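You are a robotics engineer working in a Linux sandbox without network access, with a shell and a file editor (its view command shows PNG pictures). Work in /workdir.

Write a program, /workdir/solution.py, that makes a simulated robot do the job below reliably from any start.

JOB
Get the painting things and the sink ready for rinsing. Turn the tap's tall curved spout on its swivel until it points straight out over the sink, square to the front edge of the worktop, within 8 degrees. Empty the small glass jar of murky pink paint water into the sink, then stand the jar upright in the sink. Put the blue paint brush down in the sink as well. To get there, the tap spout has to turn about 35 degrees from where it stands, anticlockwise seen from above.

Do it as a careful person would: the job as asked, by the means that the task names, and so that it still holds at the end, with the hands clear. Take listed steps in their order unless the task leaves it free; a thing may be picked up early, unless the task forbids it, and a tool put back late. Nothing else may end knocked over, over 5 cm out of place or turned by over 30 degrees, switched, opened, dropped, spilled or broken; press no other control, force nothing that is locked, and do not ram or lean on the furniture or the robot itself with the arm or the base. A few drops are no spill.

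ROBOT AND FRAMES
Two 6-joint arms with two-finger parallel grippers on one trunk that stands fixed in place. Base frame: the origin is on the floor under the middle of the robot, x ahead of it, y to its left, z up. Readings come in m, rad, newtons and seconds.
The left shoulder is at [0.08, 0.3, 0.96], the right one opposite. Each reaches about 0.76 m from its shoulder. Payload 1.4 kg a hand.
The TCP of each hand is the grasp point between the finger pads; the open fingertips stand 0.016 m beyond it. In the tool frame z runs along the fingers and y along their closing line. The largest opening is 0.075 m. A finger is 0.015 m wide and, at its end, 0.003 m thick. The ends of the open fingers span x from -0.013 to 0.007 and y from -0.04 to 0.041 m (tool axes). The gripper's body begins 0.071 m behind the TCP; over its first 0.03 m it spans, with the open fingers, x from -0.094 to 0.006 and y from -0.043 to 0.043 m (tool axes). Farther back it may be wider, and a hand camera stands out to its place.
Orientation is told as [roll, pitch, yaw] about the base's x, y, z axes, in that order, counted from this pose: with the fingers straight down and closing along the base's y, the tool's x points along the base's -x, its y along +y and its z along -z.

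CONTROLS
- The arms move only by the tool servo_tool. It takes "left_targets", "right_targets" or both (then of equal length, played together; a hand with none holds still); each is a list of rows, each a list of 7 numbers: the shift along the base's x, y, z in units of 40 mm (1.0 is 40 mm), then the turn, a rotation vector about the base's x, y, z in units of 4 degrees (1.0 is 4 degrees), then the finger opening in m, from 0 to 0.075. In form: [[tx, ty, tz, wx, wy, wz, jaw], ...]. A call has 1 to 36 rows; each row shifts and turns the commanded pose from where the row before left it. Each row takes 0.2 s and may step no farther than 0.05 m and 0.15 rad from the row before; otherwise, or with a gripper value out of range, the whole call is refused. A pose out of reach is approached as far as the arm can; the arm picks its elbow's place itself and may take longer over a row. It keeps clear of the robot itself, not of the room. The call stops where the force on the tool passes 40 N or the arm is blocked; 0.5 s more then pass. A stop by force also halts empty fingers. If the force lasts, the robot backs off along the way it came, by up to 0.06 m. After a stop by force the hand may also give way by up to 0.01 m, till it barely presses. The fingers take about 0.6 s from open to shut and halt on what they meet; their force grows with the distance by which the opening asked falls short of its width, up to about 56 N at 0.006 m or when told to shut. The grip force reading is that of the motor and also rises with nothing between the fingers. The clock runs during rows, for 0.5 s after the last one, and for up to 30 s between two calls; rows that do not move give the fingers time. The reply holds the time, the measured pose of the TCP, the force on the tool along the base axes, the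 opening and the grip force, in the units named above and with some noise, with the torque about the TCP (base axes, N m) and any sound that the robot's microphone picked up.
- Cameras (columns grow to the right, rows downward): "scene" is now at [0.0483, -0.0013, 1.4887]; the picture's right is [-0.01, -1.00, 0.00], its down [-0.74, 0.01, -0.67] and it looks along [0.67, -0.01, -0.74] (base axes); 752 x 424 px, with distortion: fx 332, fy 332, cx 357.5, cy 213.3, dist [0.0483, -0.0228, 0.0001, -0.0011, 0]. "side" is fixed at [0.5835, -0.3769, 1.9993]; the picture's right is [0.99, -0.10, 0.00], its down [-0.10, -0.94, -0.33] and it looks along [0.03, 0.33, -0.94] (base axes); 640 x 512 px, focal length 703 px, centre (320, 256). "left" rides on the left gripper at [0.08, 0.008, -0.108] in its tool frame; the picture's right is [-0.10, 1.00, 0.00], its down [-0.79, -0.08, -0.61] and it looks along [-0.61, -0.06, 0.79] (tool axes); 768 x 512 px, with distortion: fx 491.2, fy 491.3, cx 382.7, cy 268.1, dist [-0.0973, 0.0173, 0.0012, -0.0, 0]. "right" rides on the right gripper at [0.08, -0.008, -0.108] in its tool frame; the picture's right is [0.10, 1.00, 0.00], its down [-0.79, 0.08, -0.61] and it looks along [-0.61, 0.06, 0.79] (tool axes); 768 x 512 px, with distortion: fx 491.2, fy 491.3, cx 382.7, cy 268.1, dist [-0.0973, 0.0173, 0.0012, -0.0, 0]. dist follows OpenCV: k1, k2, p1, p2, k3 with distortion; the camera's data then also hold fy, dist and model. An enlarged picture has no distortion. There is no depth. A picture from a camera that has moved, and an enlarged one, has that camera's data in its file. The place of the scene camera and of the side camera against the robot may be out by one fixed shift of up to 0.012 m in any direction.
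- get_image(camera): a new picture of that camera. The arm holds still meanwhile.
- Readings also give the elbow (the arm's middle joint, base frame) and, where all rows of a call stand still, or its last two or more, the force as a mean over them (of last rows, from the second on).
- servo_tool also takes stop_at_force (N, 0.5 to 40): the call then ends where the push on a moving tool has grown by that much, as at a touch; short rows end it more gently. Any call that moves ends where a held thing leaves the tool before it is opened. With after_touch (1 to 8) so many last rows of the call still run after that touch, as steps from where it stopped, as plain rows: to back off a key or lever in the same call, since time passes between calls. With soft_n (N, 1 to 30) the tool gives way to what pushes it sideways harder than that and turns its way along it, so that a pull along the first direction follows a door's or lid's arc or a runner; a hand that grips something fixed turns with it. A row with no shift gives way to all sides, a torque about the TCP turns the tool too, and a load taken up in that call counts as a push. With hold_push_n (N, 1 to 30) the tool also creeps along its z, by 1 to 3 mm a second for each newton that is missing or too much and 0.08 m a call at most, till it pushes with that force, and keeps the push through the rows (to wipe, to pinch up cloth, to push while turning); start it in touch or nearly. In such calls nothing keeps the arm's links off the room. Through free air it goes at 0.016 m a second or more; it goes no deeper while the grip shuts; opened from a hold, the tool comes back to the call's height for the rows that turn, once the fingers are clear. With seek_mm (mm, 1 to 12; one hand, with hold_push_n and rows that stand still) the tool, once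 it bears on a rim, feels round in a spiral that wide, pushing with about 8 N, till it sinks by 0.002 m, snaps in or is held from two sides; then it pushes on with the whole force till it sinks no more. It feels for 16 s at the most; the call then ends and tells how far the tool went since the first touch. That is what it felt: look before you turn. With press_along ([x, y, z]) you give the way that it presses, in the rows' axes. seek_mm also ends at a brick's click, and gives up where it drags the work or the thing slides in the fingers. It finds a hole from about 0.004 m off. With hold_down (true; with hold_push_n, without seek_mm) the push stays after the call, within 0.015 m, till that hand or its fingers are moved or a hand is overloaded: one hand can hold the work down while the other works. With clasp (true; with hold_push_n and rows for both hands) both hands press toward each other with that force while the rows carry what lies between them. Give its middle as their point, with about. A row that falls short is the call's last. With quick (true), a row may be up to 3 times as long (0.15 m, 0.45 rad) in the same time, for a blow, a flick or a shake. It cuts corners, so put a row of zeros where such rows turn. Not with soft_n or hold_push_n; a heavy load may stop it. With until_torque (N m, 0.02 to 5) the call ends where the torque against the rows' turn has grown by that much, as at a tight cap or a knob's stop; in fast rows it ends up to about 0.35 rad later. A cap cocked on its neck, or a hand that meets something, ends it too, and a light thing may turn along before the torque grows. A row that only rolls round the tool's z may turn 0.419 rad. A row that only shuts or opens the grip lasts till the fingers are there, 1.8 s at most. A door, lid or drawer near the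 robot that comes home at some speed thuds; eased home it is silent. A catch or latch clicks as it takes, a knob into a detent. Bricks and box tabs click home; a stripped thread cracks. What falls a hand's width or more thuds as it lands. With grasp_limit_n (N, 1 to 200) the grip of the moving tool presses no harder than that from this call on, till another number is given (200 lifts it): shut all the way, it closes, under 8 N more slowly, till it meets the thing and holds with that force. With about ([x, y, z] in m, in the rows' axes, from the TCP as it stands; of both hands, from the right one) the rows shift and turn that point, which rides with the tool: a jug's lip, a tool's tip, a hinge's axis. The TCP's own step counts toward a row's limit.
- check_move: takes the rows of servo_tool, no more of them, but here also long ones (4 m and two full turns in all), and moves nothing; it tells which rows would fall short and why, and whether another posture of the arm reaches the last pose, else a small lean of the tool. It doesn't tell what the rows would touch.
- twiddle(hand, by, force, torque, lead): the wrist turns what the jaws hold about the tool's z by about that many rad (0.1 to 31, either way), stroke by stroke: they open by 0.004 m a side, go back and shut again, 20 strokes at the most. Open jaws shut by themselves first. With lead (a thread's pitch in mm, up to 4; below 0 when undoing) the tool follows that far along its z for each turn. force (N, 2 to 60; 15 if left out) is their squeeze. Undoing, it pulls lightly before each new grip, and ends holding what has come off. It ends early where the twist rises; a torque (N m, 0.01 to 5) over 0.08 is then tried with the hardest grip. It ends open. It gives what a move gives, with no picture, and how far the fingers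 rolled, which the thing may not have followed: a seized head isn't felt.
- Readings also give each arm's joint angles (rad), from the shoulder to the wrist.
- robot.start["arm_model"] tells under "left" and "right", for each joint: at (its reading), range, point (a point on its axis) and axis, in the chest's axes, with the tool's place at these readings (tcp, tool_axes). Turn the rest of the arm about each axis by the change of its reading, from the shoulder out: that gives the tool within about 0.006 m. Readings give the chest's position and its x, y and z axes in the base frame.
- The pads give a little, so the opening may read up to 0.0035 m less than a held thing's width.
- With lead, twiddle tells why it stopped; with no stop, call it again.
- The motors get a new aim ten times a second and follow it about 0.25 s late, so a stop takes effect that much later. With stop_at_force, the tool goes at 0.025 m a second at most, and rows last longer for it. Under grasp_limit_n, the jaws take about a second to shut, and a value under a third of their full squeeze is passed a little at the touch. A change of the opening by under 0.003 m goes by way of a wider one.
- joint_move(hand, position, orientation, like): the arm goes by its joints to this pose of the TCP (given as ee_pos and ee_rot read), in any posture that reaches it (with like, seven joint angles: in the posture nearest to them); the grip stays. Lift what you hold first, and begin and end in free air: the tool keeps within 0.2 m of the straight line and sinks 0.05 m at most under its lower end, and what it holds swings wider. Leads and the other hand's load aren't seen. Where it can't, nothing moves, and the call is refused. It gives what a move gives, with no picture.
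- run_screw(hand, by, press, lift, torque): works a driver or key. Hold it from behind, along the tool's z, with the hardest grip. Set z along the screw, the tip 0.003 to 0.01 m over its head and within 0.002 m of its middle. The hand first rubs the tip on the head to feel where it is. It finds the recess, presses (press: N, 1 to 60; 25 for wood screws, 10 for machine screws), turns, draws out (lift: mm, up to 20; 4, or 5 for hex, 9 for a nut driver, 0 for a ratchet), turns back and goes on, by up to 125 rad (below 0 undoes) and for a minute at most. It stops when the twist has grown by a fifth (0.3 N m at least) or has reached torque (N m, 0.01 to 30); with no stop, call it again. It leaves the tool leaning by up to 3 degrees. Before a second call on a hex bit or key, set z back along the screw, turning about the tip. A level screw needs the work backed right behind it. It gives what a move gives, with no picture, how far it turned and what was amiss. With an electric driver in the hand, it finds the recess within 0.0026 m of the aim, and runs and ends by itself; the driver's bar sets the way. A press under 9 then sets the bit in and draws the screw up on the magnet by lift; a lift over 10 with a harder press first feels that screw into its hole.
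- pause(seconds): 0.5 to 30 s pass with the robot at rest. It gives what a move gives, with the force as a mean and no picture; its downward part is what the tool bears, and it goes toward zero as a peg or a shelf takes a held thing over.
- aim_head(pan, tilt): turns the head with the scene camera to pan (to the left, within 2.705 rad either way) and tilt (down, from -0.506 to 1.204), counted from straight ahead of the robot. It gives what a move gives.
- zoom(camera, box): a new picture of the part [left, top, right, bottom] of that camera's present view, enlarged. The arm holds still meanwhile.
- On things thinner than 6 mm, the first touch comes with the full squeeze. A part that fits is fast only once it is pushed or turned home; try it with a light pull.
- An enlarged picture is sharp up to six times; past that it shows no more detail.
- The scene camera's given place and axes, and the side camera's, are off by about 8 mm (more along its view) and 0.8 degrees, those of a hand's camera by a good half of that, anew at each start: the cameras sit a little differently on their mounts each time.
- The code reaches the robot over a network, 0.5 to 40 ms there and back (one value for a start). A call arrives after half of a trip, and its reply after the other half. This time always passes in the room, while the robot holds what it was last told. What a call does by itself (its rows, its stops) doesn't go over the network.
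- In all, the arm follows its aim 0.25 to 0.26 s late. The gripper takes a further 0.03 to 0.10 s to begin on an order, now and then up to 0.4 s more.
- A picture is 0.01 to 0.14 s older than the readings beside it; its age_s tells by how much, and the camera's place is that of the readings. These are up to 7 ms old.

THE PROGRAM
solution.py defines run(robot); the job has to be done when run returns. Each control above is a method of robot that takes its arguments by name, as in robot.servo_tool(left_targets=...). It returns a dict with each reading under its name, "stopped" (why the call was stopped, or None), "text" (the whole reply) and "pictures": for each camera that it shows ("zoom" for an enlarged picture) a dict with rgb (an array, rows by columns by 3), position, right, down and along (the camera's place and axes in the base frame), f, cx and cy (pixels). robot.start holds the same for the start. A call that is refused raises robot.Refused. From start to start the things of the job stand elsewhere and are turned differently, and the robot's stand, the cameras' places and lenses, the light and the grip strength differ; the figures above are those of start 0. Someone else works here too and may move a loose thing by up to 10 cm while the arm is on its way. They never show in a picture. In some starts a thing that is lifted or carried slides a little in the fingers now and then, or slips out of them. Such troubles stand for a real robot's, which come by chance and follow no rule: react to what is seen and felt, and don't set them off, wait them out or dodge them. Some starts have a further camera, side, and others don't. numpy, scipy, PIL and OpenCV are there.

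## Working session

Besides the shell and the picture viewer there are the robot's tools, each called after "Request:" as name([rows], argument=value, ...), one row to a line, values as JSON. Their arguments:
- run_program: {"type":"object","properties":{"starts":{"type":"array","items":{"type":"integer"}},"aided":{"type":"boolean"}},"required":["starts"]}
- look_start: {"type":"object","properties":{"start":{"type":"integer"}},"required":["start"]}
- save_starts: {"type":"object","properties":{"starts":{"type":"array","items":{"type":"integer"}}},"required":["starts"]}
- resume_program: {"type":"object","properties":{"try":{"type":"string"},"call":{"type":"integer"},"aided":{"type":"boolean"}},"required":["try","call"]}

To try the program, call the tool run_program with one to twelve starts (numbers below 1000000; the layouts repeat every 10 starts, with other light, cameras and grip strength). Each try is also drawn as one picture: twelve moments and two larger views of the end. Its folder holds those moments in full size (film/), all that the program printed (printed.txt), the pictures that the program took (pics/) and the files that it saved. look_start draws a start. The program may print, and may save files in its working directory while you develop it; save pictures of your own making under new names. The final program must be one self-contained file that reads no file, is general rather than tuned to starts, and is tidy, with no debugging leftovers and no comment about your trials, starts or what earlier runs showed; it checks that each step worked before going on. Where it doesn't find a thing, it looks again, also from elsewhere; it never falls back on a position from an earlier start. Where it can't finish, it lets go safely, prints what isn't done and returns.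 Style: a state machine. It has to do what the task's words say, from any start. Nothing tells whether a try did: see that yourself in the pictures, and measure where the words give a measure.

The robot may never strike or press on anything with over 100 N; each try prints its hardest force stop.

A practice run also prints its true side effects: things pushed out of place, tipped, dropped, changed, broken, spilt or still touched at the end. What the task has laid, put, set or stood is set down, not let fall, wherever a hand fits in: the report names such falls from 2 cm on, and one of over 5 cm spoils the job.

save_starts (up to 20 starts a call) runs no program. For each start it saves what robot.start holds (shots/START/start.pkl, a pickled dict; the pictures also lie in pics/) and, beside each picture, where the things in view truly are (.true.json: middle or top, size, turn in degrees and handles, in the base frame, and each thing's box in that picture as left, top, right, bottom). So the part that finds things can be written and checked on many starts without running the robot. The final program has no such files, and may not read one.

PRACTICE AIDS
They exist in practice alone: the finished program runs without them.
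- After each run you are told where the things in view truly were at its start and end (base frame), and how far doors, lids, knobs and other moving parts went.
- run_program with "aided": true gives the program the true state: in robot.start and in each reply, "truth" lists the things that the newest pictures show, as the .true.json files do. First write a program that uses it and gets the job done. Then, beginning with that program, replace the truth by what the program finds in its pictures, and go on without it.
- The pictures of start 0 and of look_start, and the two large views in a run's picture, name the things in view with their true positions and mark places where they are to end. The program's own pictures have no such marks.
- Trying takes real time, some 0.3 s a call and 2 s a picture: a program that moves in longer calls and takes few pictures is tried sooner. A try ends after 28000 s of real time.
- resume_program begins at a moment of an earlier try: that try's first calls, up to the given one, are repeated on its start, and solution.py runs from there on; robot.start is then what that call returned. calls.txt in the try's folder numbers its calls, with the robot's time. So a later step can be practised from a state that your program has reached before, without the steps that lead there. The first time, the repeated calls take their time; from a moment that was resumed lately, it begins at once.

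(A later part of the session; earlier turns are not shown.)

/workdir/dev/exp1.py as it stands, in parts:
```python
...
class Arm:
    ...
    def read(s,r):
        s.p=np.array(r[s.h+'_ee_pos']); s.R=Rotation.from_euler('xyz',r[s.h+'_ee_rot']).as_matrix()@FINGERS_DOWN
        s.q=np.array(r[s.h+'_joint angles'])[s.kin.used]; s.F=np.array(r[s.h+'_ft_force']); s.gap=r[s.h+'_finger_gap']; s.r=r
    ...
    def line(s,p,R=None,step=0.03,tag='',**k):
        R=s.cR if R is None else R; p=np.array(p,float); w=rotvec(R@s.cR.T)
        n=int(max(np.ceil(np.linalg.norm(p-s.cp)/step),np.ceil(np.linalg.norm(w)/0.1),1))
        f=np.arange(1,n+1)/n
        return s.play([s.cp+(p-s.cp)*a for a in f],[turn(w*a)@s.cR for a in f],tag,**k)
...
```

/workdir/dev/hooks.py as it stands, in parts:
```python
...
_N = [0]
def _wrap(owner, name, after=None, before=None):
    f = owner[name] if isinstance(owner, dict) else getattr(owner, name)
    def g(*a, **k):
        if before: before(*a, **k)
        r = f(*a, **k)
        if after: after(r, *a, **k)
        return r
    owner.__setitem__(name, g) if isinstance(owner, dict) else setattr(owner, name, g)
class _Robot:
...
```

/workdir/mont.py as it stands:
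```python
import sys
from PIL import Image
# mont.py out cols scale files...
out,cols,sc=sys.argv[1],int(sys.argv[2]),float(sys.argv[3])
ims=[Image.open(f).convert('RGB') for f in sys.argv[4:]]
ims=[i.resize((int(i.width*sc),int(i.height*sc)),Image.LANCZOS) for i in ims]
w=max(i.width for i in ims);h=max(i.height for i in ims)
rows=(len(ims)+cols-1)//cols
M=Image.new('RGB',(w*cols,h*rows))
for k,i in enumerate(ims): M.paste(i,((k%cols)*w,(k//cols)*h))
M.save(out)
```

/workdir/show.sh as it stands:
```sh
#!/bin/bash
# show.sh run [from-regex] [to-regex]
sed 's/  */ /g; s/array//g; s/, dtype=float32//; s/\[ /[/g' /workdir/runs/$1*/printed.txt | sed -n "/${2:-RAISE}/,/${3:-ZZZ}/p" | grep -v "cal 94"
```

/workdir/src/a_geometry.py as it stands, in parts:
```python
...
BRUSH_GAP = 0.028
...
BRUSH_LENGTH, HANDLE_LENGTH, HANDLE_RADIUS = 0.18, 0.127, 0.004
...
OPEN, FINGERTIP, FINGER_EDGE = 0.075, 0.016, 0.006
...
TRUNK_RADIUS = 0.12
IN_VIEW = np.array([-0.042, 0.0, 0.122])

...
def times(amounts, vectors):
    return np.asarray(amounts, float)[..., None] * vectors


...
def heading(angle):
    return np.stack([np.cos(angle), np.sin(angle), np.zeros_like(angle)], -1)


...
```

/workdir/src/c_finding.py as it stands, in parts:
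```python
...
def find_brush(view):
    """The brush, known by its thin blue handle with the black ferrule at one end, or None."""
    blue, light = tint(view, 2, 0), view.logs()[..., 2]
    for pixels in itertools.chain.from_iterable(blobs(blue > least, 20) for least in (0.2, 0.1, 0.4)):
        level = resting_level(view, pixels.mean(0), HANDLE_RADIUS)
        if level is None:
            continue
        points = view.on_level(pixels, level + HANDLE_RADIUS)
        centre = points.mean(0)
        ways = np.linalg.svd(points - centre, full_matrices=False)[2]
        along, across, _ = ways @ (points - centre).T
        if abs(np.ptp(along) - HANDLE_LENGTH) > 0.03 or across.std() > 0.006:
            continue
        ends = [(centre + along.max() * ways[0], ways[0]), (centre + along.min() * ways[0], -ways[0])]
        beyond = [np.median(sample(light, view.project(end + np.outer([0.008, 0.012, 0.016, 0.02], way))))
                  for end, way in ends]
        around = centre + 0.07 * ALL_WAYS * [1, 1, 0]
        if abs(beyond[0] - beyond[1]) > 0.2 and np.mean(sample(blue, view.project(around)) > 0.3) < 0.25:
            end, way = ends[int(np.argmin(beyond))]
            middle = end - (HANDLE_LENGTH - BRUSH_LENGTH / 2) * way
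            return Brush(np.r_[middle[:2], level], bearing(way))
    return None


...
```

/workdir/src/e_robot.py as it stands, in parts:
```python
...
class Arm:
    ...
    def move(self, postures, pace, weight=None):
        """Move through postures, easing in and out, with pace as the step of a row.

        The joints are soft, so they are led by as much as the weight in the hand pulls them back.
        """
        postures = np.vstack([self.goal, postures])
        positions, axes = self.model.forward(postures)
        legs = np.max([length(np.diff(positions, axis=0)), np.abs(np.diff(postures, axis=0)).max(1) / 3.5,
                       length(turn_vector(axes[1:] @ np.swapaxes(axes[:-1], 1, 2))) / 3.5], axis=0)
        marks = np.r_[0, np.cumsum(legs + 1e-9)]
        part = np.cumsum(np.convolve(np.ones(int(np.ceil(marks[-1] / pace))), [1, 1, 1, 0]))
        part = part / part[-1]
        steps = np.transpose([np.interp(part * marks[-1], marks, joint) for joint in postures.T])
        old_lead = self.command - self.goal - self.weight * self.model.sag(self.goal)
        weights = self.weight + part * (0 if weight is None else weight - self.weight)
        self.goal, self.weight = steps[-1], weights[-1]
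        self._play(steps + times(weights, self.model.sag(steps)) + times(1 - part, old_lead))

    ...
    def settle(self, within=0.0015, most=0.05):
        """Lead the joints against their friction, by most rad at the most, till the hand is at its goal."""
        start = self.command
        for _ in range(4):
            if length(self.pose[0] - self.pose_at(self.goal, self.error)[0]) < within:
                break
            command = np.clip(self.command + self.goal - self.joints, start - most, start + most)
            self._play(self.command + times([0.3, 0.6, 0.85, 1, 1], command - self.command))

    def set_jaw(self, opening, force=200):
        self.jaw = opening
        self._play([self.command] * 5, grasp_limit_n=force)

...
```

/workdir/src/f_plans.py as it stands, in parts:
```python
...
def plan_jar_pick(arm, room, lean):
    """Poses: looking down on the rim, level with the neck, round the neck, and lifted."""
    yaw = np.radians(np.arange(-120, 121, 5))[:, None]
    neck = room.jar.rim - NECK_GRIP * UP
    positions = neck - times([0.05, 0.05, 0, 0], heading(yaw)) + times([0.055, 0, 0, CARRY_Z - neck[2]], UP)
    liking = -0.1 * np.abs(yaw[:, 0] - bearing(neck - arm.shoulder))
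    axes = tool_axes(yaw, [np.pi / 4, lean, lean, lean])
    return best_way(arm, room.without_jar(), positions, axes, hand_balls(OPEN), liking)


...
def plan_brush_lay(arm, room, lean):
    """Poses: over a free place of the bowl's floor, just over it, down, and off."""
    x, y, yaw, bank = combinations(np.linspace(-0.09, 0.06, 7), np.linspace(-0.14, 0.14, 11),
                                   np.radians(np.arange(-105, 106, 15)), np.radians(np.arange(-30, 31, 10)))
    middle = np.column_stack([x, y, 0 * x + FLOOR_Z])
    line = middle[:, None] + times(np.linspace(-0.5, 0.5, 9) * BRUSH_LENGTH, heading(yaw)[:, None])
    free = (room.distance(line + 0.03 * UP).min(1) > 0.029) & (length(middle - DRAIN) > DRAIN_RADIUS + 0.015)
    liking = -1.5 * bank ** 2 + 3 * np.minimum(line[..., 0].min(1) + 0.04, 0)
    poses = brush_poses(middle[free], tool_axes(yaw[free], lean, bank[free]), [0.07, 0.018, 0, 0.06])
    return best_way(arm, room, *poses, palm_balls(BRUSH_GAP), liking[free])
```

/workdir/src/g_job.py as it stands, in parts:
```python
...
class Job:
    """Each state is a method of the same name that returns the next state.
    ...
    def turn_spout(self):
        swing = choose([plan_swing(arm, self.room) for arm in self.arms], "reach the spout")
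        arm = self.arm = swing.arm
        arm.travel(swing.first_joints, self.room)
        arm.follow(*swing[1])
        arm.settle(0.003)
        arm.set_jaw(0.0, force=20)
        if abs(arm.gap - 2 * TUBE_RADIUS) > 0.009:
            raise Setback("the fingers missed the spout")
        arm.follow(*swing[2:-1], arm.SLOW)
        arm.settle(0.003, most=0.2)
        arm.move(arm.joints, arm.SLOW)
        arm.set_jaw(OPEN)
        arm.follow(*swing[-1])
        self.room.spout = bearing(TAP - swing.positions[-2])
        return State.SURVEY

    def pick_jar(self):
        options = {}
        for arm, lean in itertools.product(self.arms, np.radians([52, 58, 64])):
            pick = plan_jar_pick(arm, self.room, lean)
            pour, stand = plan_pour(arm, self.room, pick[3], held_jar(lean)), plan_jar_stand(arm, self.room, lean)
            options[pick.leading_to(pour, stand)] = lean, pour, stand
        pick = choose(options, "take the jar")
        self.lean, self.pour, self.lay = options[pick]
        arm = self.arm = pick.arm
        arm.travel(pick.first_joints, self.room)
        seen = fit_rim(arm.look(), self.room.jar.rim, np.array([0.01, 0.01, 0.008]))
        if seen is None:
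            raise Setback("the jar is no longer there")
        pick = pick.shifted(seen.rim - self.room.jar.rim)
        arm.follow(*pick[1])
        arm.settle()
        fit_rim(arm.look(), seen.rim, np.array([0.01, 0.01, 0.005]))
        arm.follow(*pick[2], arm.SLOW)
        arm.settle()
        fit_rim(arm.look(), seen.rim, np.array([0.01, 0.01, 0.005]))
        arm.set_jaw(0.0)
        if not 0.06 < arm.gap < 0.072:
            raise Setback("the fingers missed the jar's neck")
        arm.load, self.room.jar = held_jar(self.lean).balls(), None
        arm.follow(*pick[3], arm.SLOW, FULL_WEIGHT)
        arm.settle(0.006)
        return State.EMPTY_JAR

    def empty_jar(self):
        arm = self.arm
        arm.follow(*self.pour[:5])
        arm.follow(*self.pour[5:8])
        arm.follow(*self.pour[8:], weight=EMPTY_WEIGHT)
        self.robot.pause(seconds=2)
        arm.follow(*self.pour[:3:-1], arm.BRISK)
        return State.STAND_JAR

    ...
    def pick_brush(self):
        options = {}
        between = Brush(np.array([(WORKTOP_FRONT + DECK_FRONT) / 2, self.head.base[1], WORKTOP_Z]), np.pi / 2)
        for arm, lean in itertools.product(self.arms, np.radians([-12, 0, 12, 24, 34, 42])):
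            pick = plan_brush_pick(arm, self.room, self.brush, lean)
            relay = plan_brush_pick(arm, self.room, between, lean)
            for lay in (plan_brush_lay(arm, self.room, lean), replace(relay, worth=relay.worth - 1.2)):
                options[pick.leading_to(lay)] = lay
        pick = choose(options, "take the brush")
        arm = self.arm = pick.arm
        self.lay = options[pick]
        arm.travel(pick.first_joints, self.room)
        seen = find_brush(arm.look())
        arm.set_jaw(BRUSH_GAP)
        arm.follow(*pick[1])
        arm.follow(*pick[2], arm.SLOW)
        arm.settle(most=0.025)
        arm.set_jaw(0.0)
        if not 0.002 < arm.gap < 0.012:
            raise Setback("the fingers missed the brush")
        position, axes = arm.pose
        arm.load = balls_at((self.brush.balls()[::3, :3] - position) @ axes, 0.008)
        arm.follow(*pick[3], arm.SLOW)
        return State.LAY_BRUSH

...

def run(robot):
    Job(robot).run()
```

```bash
cd /workdir; sed -i 's/reply\[.stopped.\] or .., extra or ..)/str(reply["stopped"] or "")[:70], {k: v for k, v in extra.items() if "stopped" not in k} or "")/' dev/hooks.py; bash show.sh 007_start1 PICK_JAR | cut -c1-190 | grep -v "brush\|spout\|choose\|SURVEY\|RECOVER" | head -44; ls runs/007_start1/pics | grep right.png | tr '\n' ' ';  ls runs/007_start2/pics | grep png | tail -14| tr '\n' ' '
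```

```text
== PICK_JAR
 #56 t128 r at [-327.1 22.3 1055. ] miss [-1. 0.1 -0.1] qlag [-2 0 1 -5 -1 2] +++-++ F [0 -2 0] gap 74.8 0.0 
 #57 rim None
PICK_JAR: the jar is no longer there
 #58 t130 r at [-327.1 22.3 1055. ] miss [-1. 0.1 -0.1] qlag [-2 0 1 -5 -1 2] +++-++ F [0 -1 0] gap 74.8 0.1 
 #59 t134 r at [-451.9 -138.5 1095.8] miss [0.6 -1.1 1.5] qlag [-1 -3 5 1 -1 3] --++-+ F [2 0 2] gap 74.8 0.1 
 #62 rim (([-276.3, 26.5, 1005. ]), ([2.7, 1.8, 0. ]), ([100.]))
== PICK_JAR
 #63 t140 r at [-327.1 22.1 1056.4] miss [-1. -0.1 1.4] qlag [-4 1 5 -7 -6 0] +++-++ F [-1 -1 2] gap 74.8 0.1 
 #64 rim None
PICK_JAR: the jar is no longer there
 #65 t142 r at [-327.1 22. 1056.4] miss [-1. -0.2 1.4] qlag [-4 1 5 -7 -6 0] +++-++ F [-1 -1 1] gap 74.8 0.1 
 #66 t146 r at [-452.2 -138.2 1096. ] miss [0.2 -0.8 1.7] qlag [-5 -1 4 1 -7 3] --++-+ F [2 0 2] gap 74.8 0.0 
 #69 rim (([-276.3, 26.6, 1005. ]), ([2.7, 1.8, 0. ]), ([100.]))
== PICK_JAR
 #70 t152 r at [-328.6 22.3 1057.2] miss [-2.5 0.1 2.2] qlag [-4 4 8 -15 -4 0] +++-++ F [-1 0 2] gap 74.8 0.1 
 #71 rim None
PICK_JAR: the jar is no longer there
 #72 t154 r at [-328.6 22.3 1057.2] miss [-2.5 0.1 2.2] qlag [-4 4 8 -15 -4 0] +++-++ F [0 -1 1] gap 74.8 0.0 
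 #73 t159 r at [-451.8 -138.1 1095.7] miss [0.7 -0.6 1.4] qlag [-3 3 0 6 -1 3] --++-+ F [0 0 1] gap 74.8 0.1 
 #76 rim (([-276.3, 26.5, 1005. ]), ([2.7, 1.8, 0. ]), ([100.]))
== PICK_JAR
 #77 t164 r at [-327.8 22.4 1056.4] miss [-1.7 0.2 1.3] qlag [-8 2 5 -10 -10 -2] +++-++ F [0 0 0] gap 74.8 0.1 
 #78 rim None
PICK_JAR: the jar is no longer there
 #79 t166 r at [-327.8 22.4 1056.3] miss [-1.7 0.2 1.2] qlag [-8 2 5 -9 -10 -2] +++-++ F [0 -2 1] gap 74.8 0.1 
 #80 t171 r at [-452.7 -138. 1096.4] miss [-0.2 -0.6 2. ] qlag [-3 1 5 0 -5 5] --++-+ F [1 0 2] gap 74.8 0.1 
 #83 rim (([-276.3, 26.6, 1005. ]), ([2.6, 1.8, 0. ]), ([100.]))
== PICK_JAR
 #84 t176 r at [-328.2 23.3 1056. ] miss [-2.1 1. 1. ] qlag [-10 4 3 -10 -9 -4] +++-++ F [0 -1 1] gap 74.8 0.0 
 #85 rim None
PICK_JAR: the jar is no longer there
 #86 t178 r at [-328.2 23.3 1056. ] miss [-2.1 1. 1. ] qlag [-10 4 3 -10 -9 -4] +++-++ F [-1 -1 1] gap 74.8 0.0 
 #87 t183 r at [-452.1 -139.9 1096.2] miss [0.4 -2.5 1.8] qlag [10 -3 4 7 6 11] --++-- F [1 2 2] gap 74.8 0.0 
 #90 rim (([-276.3, 26.6, 1005. ]), ([2.7, 1.9, 0. ]), ([100.]))
== PICK_JAR
 #91 t188 r at [-329.2 22. 1056.8] miss [-3.1 -0.2 1.7] qlag [1 9 4 -13 3 3] +++-++ F [1 -2 3] gap 74.8 0.1 
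 #92 rim None
PICK_JAR: the jar is no longer there
 #93 t190 r at [-329.2 22.1 1056.7] miss [-3.1 -0.1 1.6] qlag [0 9 3 -13 2 3] +++-++ F [0 -2 2] gap 74.8 0.0 
 #94 t195 r at [-451.7 -138.8 1096.7] miss [0.8 -1.3 2.4] qlag [6 -1 6 4 7 8] --++-- F [1 1 2] gap 74.8 0.0 
 #97 rim (([-276.3, 26.6, 1005. ]), ([2.6, 2. , 0. ]), ([100.]))
== PICK_JAR
 #98 t200 r at [-327.8 22. 1056.4] miss [-1.7 -0.3 1.4] qlag [-1 2 6 -10 -1 5] +++-++ F [0 -1 2] gap 74.8 0.2 
000_right.png 040_right.png 043_right.png 046_right.png 048_right.png 072_right.png 080_right.png 088_right.png 096_right.png 104_right.png 112_right.png 120_right.png 128_right.png 136_right.png 139_right.png 143_right.png 101_zoom.png 102_right.png 110_zoom.png 111_right.png 120_scene.png 121_zoom.png 122_zoom.png 124_right.png 132_zoom.png 133_right.png 144_scene.png 145_zoom.png 146_zoom.png 147_zoom.png 
```

```bash
cd /workdir; P=runs/007_start1/pics; Q=runs/007_start2/pics; python mont.py v/a.png 3 0.68 $P/072_right.png $P/139_right.png $P/143_right.png $Q/124_right.png $Q/147_zoom.png $Q/111_right.png; bash show.sh 007_start2 TURN_SPOUT PICK_BRUSH | cut -c1-170 | grep -v "brush"
```

```text
== TURN_SPOUT
 choose reach the spout left 1.8 -2.04 lean 110 bank 0
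 #35 t81 l at [20.8 130.3 1131. ] miss [-3.2 -1.8 2. ] qlag [-5 13 -10 -6 -6 -4] -+---- F [-9 3 -1] gap 75.0 0.0 
 #36 t85 l at [76.8 108.6 1137.3] miss [-2.6 -0.5 8.3] qlag [-3 11 -5 11 -7 -3] -+-+-- F [-10 4 -1] gap 75.0 0.1 
 #37 t86 l at [79.3 107.7 1130.1] miss [-0.1 -1.3 1.2] qlag [-4 8 8 -4 -8 -8] -+-+-- F [-8 3 -1] gap 75.0 0.0 
 #38 t92 l at [80.8 109.5 1129. ] miss [1.4 0.4 0.1] qlag [-3 2 18 -9 -13 -3] -+-+-- F [0 0 2] gap 22.6 17.7 
 #39 t96 l at [56.9 53.1 1130.2] miss [8.7 18.4 1.2] qlag [16 9 -6 -11 -44 13] ++-+++ F [-6 4 -1] gap 22.6 20.2 
 #40 t98 l at [54.9 47. 1130.7] miss [6.7 12.3 1.7] qlag [29 6 6 -21 -67 18] ++---+ F [1 1 0] gap 22.6 19.7 
 #41 t99 l at [53.2 44.5 1130.7] miss [4.9 9.8 1.7] qlag [40 2 1 8 -82 22] +-+--+ F [2 4 1] gap 22.6 19.8 
 #42 t101 l at [51.8 41. 1130.9] miss [3.6 6.3 2. ] qlag [50 -1 16 -1 -82 21] +--+-+ F [6 3 1] gap 22.6 20.3 
 #43 t102 l at [50.9 39.6 1131.2] miss [2.7 4.9 2.2] qlag [56 -7 24 9 -86 21] +-+--+ F [15 -3 3] gap 22.6 20.1 
 #44 t104 l at [54. 44.1 1130.4] miss [3.1 4.6 -0.7] qlag [5 -4 10 -10 -7 2] -+--+- F [2 -1 0] gap 22.7 20.8 
 #45 t106 l at [52.8 42.1 1130.8] miss [1.9 2.6 -0.3] qlag [2 -4 10 -10 -8 2] -+--+- F [-1 0 -1] gap 74.8 0.2 
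 #46 t110 l at [1.5 64.9 1118.1] miss [5.9 1.4 -10.9] qlag [5 -22 15 -14 -1 2] +-+--- F [6 -3 0] gap 74.8 0.1 
== SURVEY
 #47 t118 l at [-503.7 542.9 1099.2] miss [3.1 2.3 3.9] qlag [-12 -8 12 7 -7 0] --++-+ F [-1 1 -2] gap 74.8 0.1 
 #48 t119 l at [-504.3 542.4 1098.7] miss [2.5 1.8 3.4] qlag [-10 -7 12 4 -6 -1] --++-+ F [0 0 1] gap 74.8 0.1 
 #50 spout -12.5
 #51 rim (([-268.3, -180.3, 1005. ]), ([2.4, 2. , 0. ]), ([100.]))
== TURN_SPOUT
 choose reach the spout right 3.1 -0.11 lean 95 bank 0
 #52 t126 r at [-8.1 17.4 1129. ] miss [-1.1 -3.3 -0. ] qlag [4 8 -9 -3 0 -1] ++---+ F [-5 -2 0] gap 74.8 0.1 
 #53 t129 r at [48.4 38.2 1134.7] miss [-1. -3. 5.7] qlag [3 12 -15 17 1 -1] ++-+-+ F [-8 -3 -2] gap 74.8 0.1 
 #54 t131 r at [49.5 41.2 1130.1] miss [0. 0.1 1.1] qlag [4 11 -6 7 2 0] ++-++- F [-8 -3 -2] gap 74.8 0.0 
 #55 t136 r at [49.5 41.1 1129.3] miss [0. -0. 0.3] qlag [4 11 -5 2 2 -2] ++-++- F [-5 -2 0] gap 23.0 17.6 
 #56 t139 r at [45.6 9.5 1129.5] miss [0.7 9.5 0.4] qlag [-6 -16 9 26 25 1] --+-+- F [6 2 1] gap 23.1 18.0 
 #57 t141 r at [44.4 1.6 1129.5] miss [-0.6 1.6 0.4] qlag [-6 -15 6 33 35 4] --++++ F [9 4 1] gap 23.1 18.8 
 #58 t142 r at [44.2 2.5 1129.4] miss [-0.2 0.9 -0.1] qlag [0 0 0 1 4 0] ++---- F [-1 1 -1] gap 23.1 18.3 
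 #59 t144 r at [44.2 2.4 1129.4] miss [-0.2 0.8 -0.1] qlag [0 0 0 1 5 0] ++---- F [2 1 0] gap 74.8 0.2 
 #60 t147 r at [-10.6 -15.2 1120.9] miss [1.9 2.1 -8.2] qlag [0 -13 6 -12 6 0] +-+-+- F [5 2 1] gap 74.8 0.0 
== SURVEY
 #61 t154 r at [-501. -345.6 1099.3] miss [1.5 -2.3 2.1] qlag [0 -3 4 9 -1 2] --++-+ F [2 1 0] gap 74.8 0.2 
 #63 spout -2.0
 #64 rim (([-268.7, -180.2, 1005. ]), ([1.9, 2. , 0. ]), ([99.9]))
== PICK_JAR
 choose take the jar right 1.8 -0.21 lean 45 bank 0
 #65 t159 r at [-319.9 -186.1 1057.9] miss [-1.4 -1.6 2.9] qlag [9 5 6 -8 7 0] +++-++ F [0 -1 2] gap 74.8 0.0 
 #66 rim (([-265.5, -179.2, 1003.9]), ([3.3, 1. , -1.1]), ([51.5]))
 #67 t163 r at [-314.7 -184. 998.5] miss [0.6 -0.5 -0.5] qlag [5 -7 5 -4 8 3] --+--+ F [2 2 2] gap 74.8 0.0 
 #68 rim (([-258.1, -178.7, 1007. ]), ([7.4, 0.5, 3.1]), ([56.4]))
 #69 t167 r at [-270.3 -180.6 998.6] miss [-4.8 -1.4 -0.3] qlag [10 16 -6 -16 15 4] ++--++ F [-6 -1 1] gap 74.8 0.1 
 #70 t168 r at [-264.9 -179. 995.3] miss [0.6 0.1 -3.7] qlag [9 5 -7 -14 15 7] ++--++ F [-2 -1 -2] gap 74.8 0.1 
 #71 t170 r at [-263. -179.3 998.3] miss [2.5 -0.1 -0.7] qlag [7 -4 -5 -5 8 7] +--+++ F [-2 0 -2] gap 74.8 0.0 
 #72 t171 r at [-263.5 -178.7 1000.1] miss [2. 0.5 1.1] qlag [5 -8 -2 2 6 6] --++-+ F [2 0 -1] gap 74.8 0.0 
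 #73 t173 r at [-265.1 -178.9 1001.7] miss [0.4 0.2 2.7] qlag [4 -3 0 3 6 6] --++-+ F [0 0 0] gap 74.8 0.0 
 #74 rim (([-258.2, -179.7, 1006.8]), ([7.3, -0.5, 2.8]), ([67.5]))
 #75 t174 r at [-265. -178.7 1001.8] miss [0.5 0.4 2.8] qlag [2 -4 0 3 2 5] --++-+ F [2 1 1] gap 66.5 57.4 
 #76 t177 r at [-266.4 -179.5 1023. ] miss [-0.9 -0.4 -5.9] qlag [1 -3 -14 7 0 0] ---+-- F [-1 0 -5] gap 66.5 57.9 
 #77 t179 r at [-265.5 -179.3 1027.3] miss [0. -0.2 -1.7] qlag [0 -5 -17 10 -1 0] +--+-- F [-1 0 -5] gap 66.5 58.2 
== EMPTY_JAR
 #80 t185 r at [-101.5 -48.6 981.2] miss [-0.4 -1.1 6.2] qlag [3 13 0 -4 9 4] +++-++ F [0 0 -1] gap 66.5 58.0 
 #81 t190 r at [-100.2 -56.2 1002.7] miss [-1.3 -2.5 2.4] qlag [-1 17 -18 11 -17 12] -+-+-+ F [-7 -1 -4] gap 66.5 57.8 
 #82 t197 r at [-84.1 -90.5 1011.1] miss [1. 1.2 1.5] qlag [-2 6 7 -17 -20 26] -++--+ F [2 0 -1] gap 66.4 57.0 
 #84 t205 r at [-101.7 -48.5 967.9] miss [-0.5 -1.1 -7.2] qlag [4 -9 -2 -5 9 -9] +++-+- F [3 1 -2] gap 66.4 56.6 
== STAND_JAR
 #87 t209 r at [50.4 -120.2 915.7] miss [-2.1 0.6 5.7] qlag [-1 25 -31 14 -1 -1] -+-+-- F [-6 0 -2] gap 66.4 56.7 
 #88 t213 r at [51.9 -120.2 837.6] miss [-0.6 0.6 7.6] qlag [-1 19 -12 0 -3 -2] -++--- F [-1 0 0] gap 66.4 57.2 
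 #89 t215 r at [50.4 -120.1 832.5] miss [-2.1 0.6 2.5] qlag [-1 13 -16 0 0 -1] -+++-- F [-5 -1 1] gap 66.4 57.0 
 #90 t217 r at [50.4 -119.2 832.9] miss [-2.1 1.6 2.9] qlag [-3 13 -13 -1 -1 -2] -+++-- F [0 -1 0] gap 75.1 0.0 
 #91 t220 r at [33.4 -120. 868.8] miss [0.6 -2.7 -11.3] qlag [6 -19 -2 13 8 4] +-++++ F [5 1 -1] gap 75.1 0.1 
== SURVEY
 #92 t228 r at [-500.6 -345.9 1096.7] miss [1.9 -2.6 -0.5] qlag [0 2 -10 20 0 4] --++-- F [1 1 1] gap 75.1 0.0 
 #94 spout -2.0
 #95 rim (([49.8, -117.3, 835. ]), ([-2.7, 3.5, 0. ]), ([91.]))
== PICK_BRUSH
```

View /workdir/v/a.png

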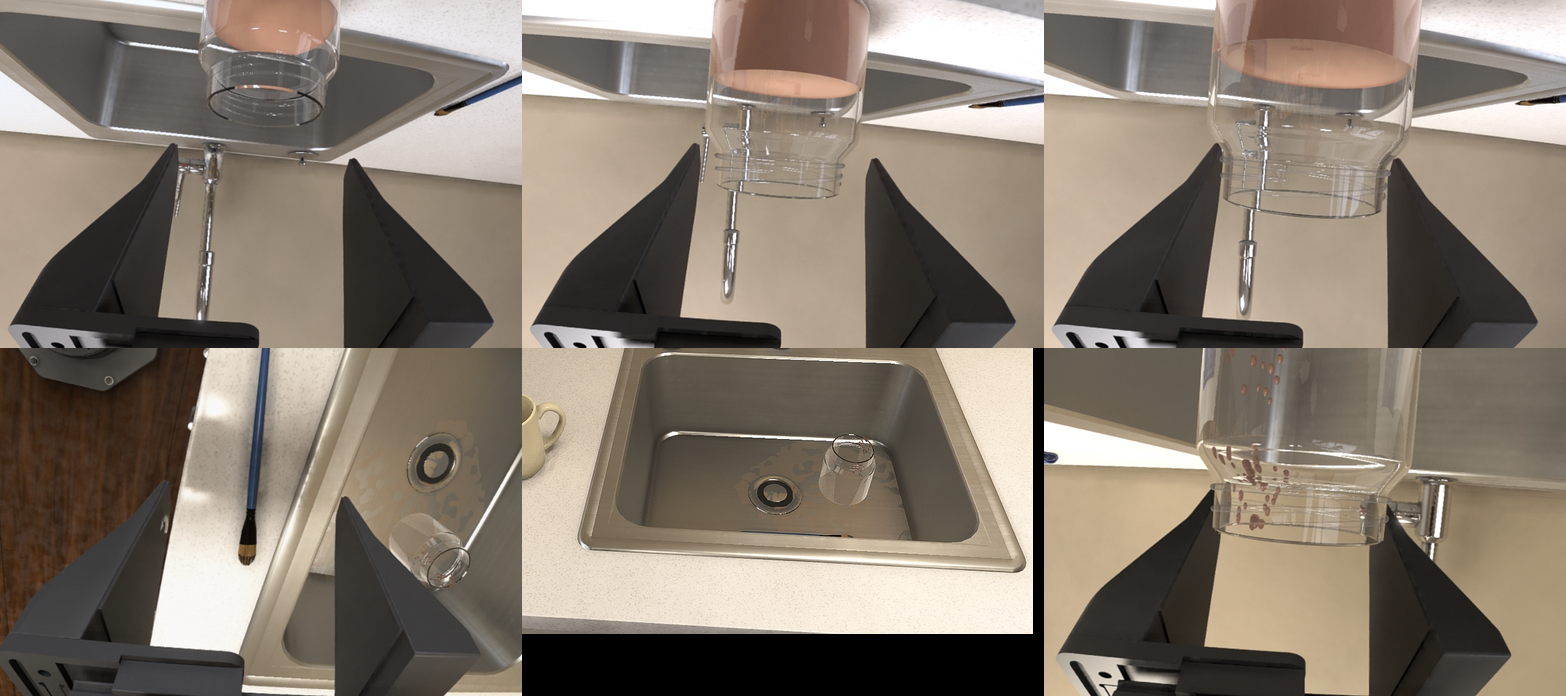

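```bash
cd /workdir; python - <<'E'
f='src/f_plans.py'; s=open(f).read()
s=s.replace("times([0.05, 0.05, 0, 0], heading(yaw)) + times([0.055, 0, 0,","times([0.02, 0.055, 0.05, 0, 0], heading(yaw)) + times([0.065, 0.04, 0, 0,")
s=s.replace("[np.pi / 4, lean, lean, lean]","[0.45, 0.8, lean, lean, lean]").replace("Poses: looking down on the rim, level","Poses: looking down on the rim, drawn back, level")
s=s.replace("-1.5 * bank ** 2 + 3 * np.minimum(line[..., 0].min(1) + 0.04, 0)","-1.5 * bank ** 2 - 0.6 * (line[..., 0].min(1) < -0.045)")
open(f,'w').write(s)
f='src/c_finding.py'; s=open(f).read()
s=s.replace("if abs(np.ptp(along) - HANDLE_LENGTH) > 0.03 or across.std() > 0.006:","if not 0.5 < np.ptp(along) / HANDLE_LENGTH < 1.25 or across.std() > 0.006:")
open(f,'w').write(s)
f='src/a_geometry.py'; s=open(f).read()
s=s.replace("[-0.042, 0.0, 0.122]","[-0.066, 0.0, 0.135]")
open(f,'w').write(s)
f='src/e_robot.py'; s=open(f).read()
s=s.replace("self.command + self.goal - self.joints,","self.command + 0.75 * (self.goal - self.joints),").replace("[1, 1, 1, 0]","[1, 1, 1, 0, 0]")
open(f,'w').write(s)
f='src/g_job.py'; s=open(f).read()
a=s.index("    def pick_jar"); b=s.index("    def empty_jar")
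t=s[a:b].replace("pick[3]","pick[4]").replace("pick[2]","pick[3]").replace("pick[1]","pick[1:3]")
s=s[:a]+t+s[b:]
s=s.replace("""            arm.set_jaw(OPEN)
            arm.load = np.zeros((0, 4))""","""            arm.set_jaw(OPEN)
            arm.load, arm.weight = np.zeros((0, 4)), 0.0""")
s=s.replace("""        arm.set_jaw(BRUSH_GAP)
        arm.load = np""","""        arm.set_jaw(0.018)
        arm.load = np""")
open(f,'w').write(s)
f='dev/hooks.py'; s=open(f).read()
s=s.replace('''def run(robot):
    Job(_Robot(robot)).run()''','''_VIEWS = []
def _keep(kind):
    def f(v, *a):
        d = dict(v.__dict__); d['rgb'] = cv2.imencode('.png', v.rgb)[1]; _VIEWS.append((kind, _N[0], d, a))
    return f
for _n in ('fit_rim', 'find_brush', 'find_spout'): _wrap(globals(), _n, before=_keep(_n))
def run(robot):
    import pickle
    try:
        Job(_Robot(robot)).run()
    finally:
        pickle.dump(_VIEWS, open('views.pkl', 'wb'))
        print(' ' * 2500)''')
open(f,'w').write(s)
E
bash build.sh hooks hooks_pics; df -h /workdir | tail -1
```

```text
1260 solution.py
/dev/vda        252G  2.0G   80G   3% /
```

Request:
run_program(starts=[1,4,5,6,7,8,9])

```text
start 1: the program ran to its end; ended at 317 s after 139 calls; force stops 0; side effects: none; picture: runs/008_start1/film.png
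truly, at the start (base frame, m): tap spout middle [0.798, -0.255, 1.182], turned to -35.0 degrees (shut 0.0, open 60.0); rinse jar middle [0.352, -0.273, 0.958], turned -169.0 degrees; sink bowl middle [0.629, -0.3, 0.752], turned -90.0 degrees; sink bowl inside top [0.627, -0.3, 0.74], turned -90.0 degrees; blue wash brush middle [0.451, -0.015, 0.914], turned -3.0 degrees; mug middle [0.55, 0.288, 0.957], turned -60.0 degrees; tap lever middle [0.862, -0.36, 0.982], turned to 0.0 degrees (shut 0.0, open 40.0); plug middle [0.856, -0.11, 0.926], turned -90.0 degrees; water jug middle [0.65, 0.438, 1.015], turned -90.0 degrees
truly, at the end (base frame, m): tap spout middle [0.784, -0.298, 1.182], turned to -1.8 degrees (shut 0.0, open 60.0); rinse jar middle [0.746, -0.396, 0.788], turned 180.0 degrees; sink bowl middle [0.629, -0.3, 0.752], turned -90.0 degrees; sink bowl inside top [0.627, -0.3, 0.74], turned -90.0 degrees; blue wash brush middle [0.666, -0.212, 0.744], turned 29.0 degrees; mug middle [0.55, 0.288, 0.957], turned -60.0 degrees
truly, parts that move: tap spout turns from 0 (shut) to 60 (open) degrees: -35 at the start, -35 to -1.8 on the way, -1.8 at the end; tap lever turns from 0 (shut) to 40 (open) degrees: 0 at the start, 0 to 0 on the way, 0 at the end

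start 4: the program ran to its end; ended at 291 s after 126 calls; force stops 0; side effects: none; picture: runs/008_start4/film.png
truly, at the start (base frame, m): tap spout middle [0.848, 0.045, 1.182], turned to -35.0 degrees (shut 0.0, open 60.0); rinse jar middle [0.401, 0.133, 0.958], turned 176.0 degrees; sink bowl middle [0.679, 0.0, 0.752], turned -90.0 degrees; sink bowl inside top [0.677, 0.0, 0.74], turned -90.0 degrees; blue wash brush middle [0.526, 0.372, 0.914], turned 18.0 degrees
truly, at the end (base frame, m): tap spout middle [0.834, 0.003, 1.182], turned to -2.1 degrees (shut 0.0, open 60.0); rinse jar middle [0.735, 0.121, 0.788], turned -155.0 degrees; sink bowl middle [0.679, 0.0, 0.752], turned -90.0 degrees; sink bowl inside top [0.677, 0.0, 0.74], turned -90.0 degrees; blue wash brush middle [0.644, 0.031, 0.744], turned -90.0 degrees
truly, parts that move: tap spout turns from 0 (shut) to 60 (open) degrees: -35 at the start, -35 to -2 on the way, -2.1 at the end; tap lever turns from 0 (shut) to 40 (open) degrees: 0 at the start, 0 to 0 on the way, 0 at the end; left sink cupboard door turns from 0 (shut) to 94 (open) degrees: 0 at the start, 0 to 0 on the way, 0 at the end

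start 5: the program ran to its end; ended at 360 s after 155 calls; force stops 0; side effects: none; picture: runs/008_start5/film.png
truly, at the start (base frame, m): tap spout middle [0.848, -0.055, 1.182], turned to -35.0 degrees (shut 0.0, open 60.0); rinse jar middle [0.406, -0.089, 0.958], turned 104.0 degrees; sink bowl middle [0.679, -0.1, 0.752], turned -90.0 degrees; sink bowl inside top [0.677, -0.1, 0.74], turned -90.0 degrees; blue wash brush middle [0.436, 0.225, 0.914], turned 179.0 degrees; mug middle [0.6, 0.519, 0.957], turned -60.0 degrees
truly, at the end (base frame, m): tap spout middle [0.834, -0.099, 1.182], turned to -0.8 degrees (shut 0.0, open 60.0); rinse jar middle [0.738, -0.224, 0.788], turned 58.0 degrees; sink bowl middle [0.679, -0.1, 0.752], turned -90.0 degrees; sink bowl inside top [0.677, -0.1, 0.74], turned -90.0 degrees; blue wash brush middle [0.641, -0.095, 0.744], turned 89.0 degrees; mug middle [0.6, 0.519, 0.957], turned -60.0 degrees
truly, parts that move: tap spout turns from 0 (shut) to 60 (open) degrees: -35 at the start, -35 to -0.8 on the way, -0.8 at the end; tap lever turns from 0 (shut) to 40 (open) degrees: 0 at the start, 0 to 0 on the way, 0 at the end; right sink cupboard door turns from 0 (shut) to 94 (open) degrees: 0 at the start, 0 to 0 on the way, 0 at the end; left sink cupboard door turns from 0 (shut) to 94 (open) degrees: 0 at the start, 0 to 0 on the way, 0 at the end

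start 6: the program ran to its end; ended at 253 s after 104 calls; force stops 0; side effects: none; picture: runs/008_start6/film.png
truly, at the start (base frame, m): tap spout middle [0.798, -0.205, 1.182], turned to -35.0 degrees (shut 0.0, open 60.0); rinse jar middle [0.35, -0.218, 0.958], turned 95.0 degrees; sink bowl middle [0.629, -0.25, 0.752], turned -90.0 degrees; sink bowl inside top [0.627, -0.25, 0.74], turned -90.0 degrees; blue wash brush middle [0.371, 0.052, 0.914], turned 108.0 degrees; mug middle [0.55, 0.369, 0.957], turned -60.0 degrees; tap lever middle [0.862, -0.31, 0.982], turned to 0.0 degrees (shut 0.0, open 40.0); water jug middle [0.65, 0.519, 1.015], turned -90.0 degrees; plug middle [0.856, -0.06, 0.926], turned -90.0 degrees
truly, at the end (base frame, m): tap spout middle [0.784, -0.251, 1.182], turned to 1.1 degrees (shut 0.0, open 60.0); rinse jar middle [0.73, -0.375, 0.788], turned 69.0 degrees; sink bowl middle [0.629, -0.25, 0.752], turned -90.0 degrees; sink bowl inside top [0.627, -0.25, 0.74], turned -90.0 degrees; blue wash brush middle [0.586, -0.219, 0.744], turned 90.0 degrees; mug middle [0.55, 0.369, 0.957], turned -60.0 degrees
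truly, parts that move: tap spout turns from 0 (shut) to 60 (open) degrees: -35 at the start, -35 to 1.1 on the way, 1.1 at the end; tap lever turns from 0 (shut) to 40 (open) degrees: 0 at the start, 0 to 0 on the way, 0 at the end; left sink cupboard door turns from 0 (shut) to 94 (open) degrees: 0 at the start, 0 to 0 on the way, 0 at the end

start 7: the program ran to its end; ended at 252 s after 107 calls; force stops 0; side effects: none; picture: runs/008_start7/film.png
truly, at the start (base frame, m): tap spout middle [0.848, 0.045, 1.182], turned to -35.0 degrees (shut 0.0, open 60.0); rinse jar middle [0.404, -0.12, 0.958], turned 33.0 degrees; sink bowl middle [0.679, 0.0, 0.752], turned -90.0 degrees; sink bowl inside top [0.677, 0.0, 0.74], turned -90.0 degrees; blue wash brush middle [0.401, 0.04, 0.914], turned -74.0 degrees; mug middle [0.6, 0.41, 0.957], turned -60.0 degrees
truly, at the end (base frame, m): tap spout middle [0.834, 0.002, 1.182], turned to -1.6 degrees (shut 0.0, open 60.0); rinse jar middle [0.73, -0.099, 0.788], turned 12.0 degrees; sink bowl middle [0.679, 0.0, 0.752], turned -90.0 degrees; sink bowl inside top [0.677, 0.0, 0.74], turned -90.0 degrees; blue wash brush middle [0.643, 0.001, 0.744], turned -89.0 degrees; mug middle [0.6, 0.41, 0.957], turned -60.0 degrees
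truly, parts that move: tap spout turns from 0 (shut) to 60 (open) degrees: -35 at the start, -35 to -1.6 on the way, -1.6 at the end; tap lever turns from 0 (shut) to 40 (open) degrees: 0 at the start, 0 to 0 on the way, 0 at the end; right sink cupboard door turns from 0 (shut) to 94 (open) degrees: 0 at the start, 0 to 0 on the way, 0 at the end; left sink cupboard door turns from 0 (shut) to 94 (open) degrees: 0 at the start, 0 to 0 on the way, 0 at the end

start 8: the program ran to its end; ended at 342 s after 145 calls; force stops 0; side effects: none; picture: runs/008_start8/film.png
truly, at the start (base frame, m): tap spout middle [0.848, -0.055, 1.182], turned to -35.0 degrees (shut 0.0, open 60.0); rinse jar middle [0.409, -0.195, 0.958], turned 16.0 degrees; sink bowl middle [0.679, -0.1, 0.752], turned -90.0 degrees; sink bowl inside top [0.677, -0.1, 0.74], turned -90.0 degrees; blue wash brush middle [0.43, 0.015, 0.914], turned -90.0 degrees; mug middle [0.6, 0.395, 0.957], turned -60.0 degrees
truly, at the end (base frame, m): tap spout middle [0.834, -0.098, 1.182], turned to -1.7 degrees (shut 0.0, open 60.0); rinse jar middle [0.732, -0.222, 0.788], turned -8.0 degrees; sink bowl middle [0.679, -0.1, 0.752], turned -90.0 degrees; sink bowl inside top [0.677, -0.1, 0.74], turned -90.0 degrees; blue wash brush middle [0.642, -0.097, 0.744], turned -90.0 degrees; mug middle [0.6, 0.395, 0.957], turned -60.0 degrees
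truly, parts that move: tap spout turns from 0 (shut) to 60 (open) degrees: -35 at the start, -35 to -1.7 on the way, -1.7 at the end; tap lever turns from 0 (shut) to 40 (open) degrees: 0 at the start, 0 to 0 on the way, 0 at the end; right sink cupboard door turns from 0 (shut) to 94 (open) degrees: 0 at the start, 0 to 0 on the way, 0 at the end; left sink cupboard door turns from 0 (shut) to 94 (open) degrees: 0 at the start, 0 to 0 on the way, 0 at the end

start 9: the program ran to its end; ended at 288 s after 119 calls; force stops 0; side effects: none; picture: runs/008_start9/film.png
truly, at the start (base frame, m): tap spout middle [0.798, -0.205, 1.182], turned to -35.0 degrees (shut 0.0, open 60.0); rinse jar middle [0.355, -0.263, 0.958], turned -91.0 degrees; sink bowl middle [0.629, -0.25, 0.752], turned -90.0 degrees; sink bowl inside top [0.627, -0.25, 0.74], turned -90.0 degrees; blue wash brush middle [0.38, -0.117, 0.914], turned -90.0 degrees; mug middle [0.55, 0.262, 0.957], turned -60.0 degrees; tap lever middle [0.862, -0.31, 0.982], turned to 0.0 degrees (shut 0.0, open 40.0); water jug middle [0.65, 0.413, 1.015], turned -90.0 degrees; plug middle [0.856, -0.06, 0.926], turned -90.0 degrees
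truly, at the end (base frame, m): tap spout middle [0.784, -0.248, 1.182], turned to -1.3 degrees (shut 0.0, open 60.0); rinse jar middle [0.731, -0.375, 0.788], turned -108.0 degrees; sink bowl middle [0.629, -0.25, 0.752], turned -90.0 degrees; sink bowl inside top [0.627, -0.25, 0.74], turned -90.0 degrees; blue wash brush middle [0.61, -0.197, 0.744], turned -105.0 degrees; mug middle [0.55, 0.262, 0.957], turned -60.0 degrees
truly, parts that move: tap spout turns from 0 (shut) to 60 (open) degrees: -35 at the start, -35 to -1.3 on the way, -1.3 at the end; tap lever turns from 0 (shut) to 40 (open) degrees: 0 at the start, 0 to 0 on the way, 0 at the end; left sink cupboard door turns from 0 (shut) to 94 (open) degrees: 0 at the start, 0 to 0 on the way, 0 at the end
```

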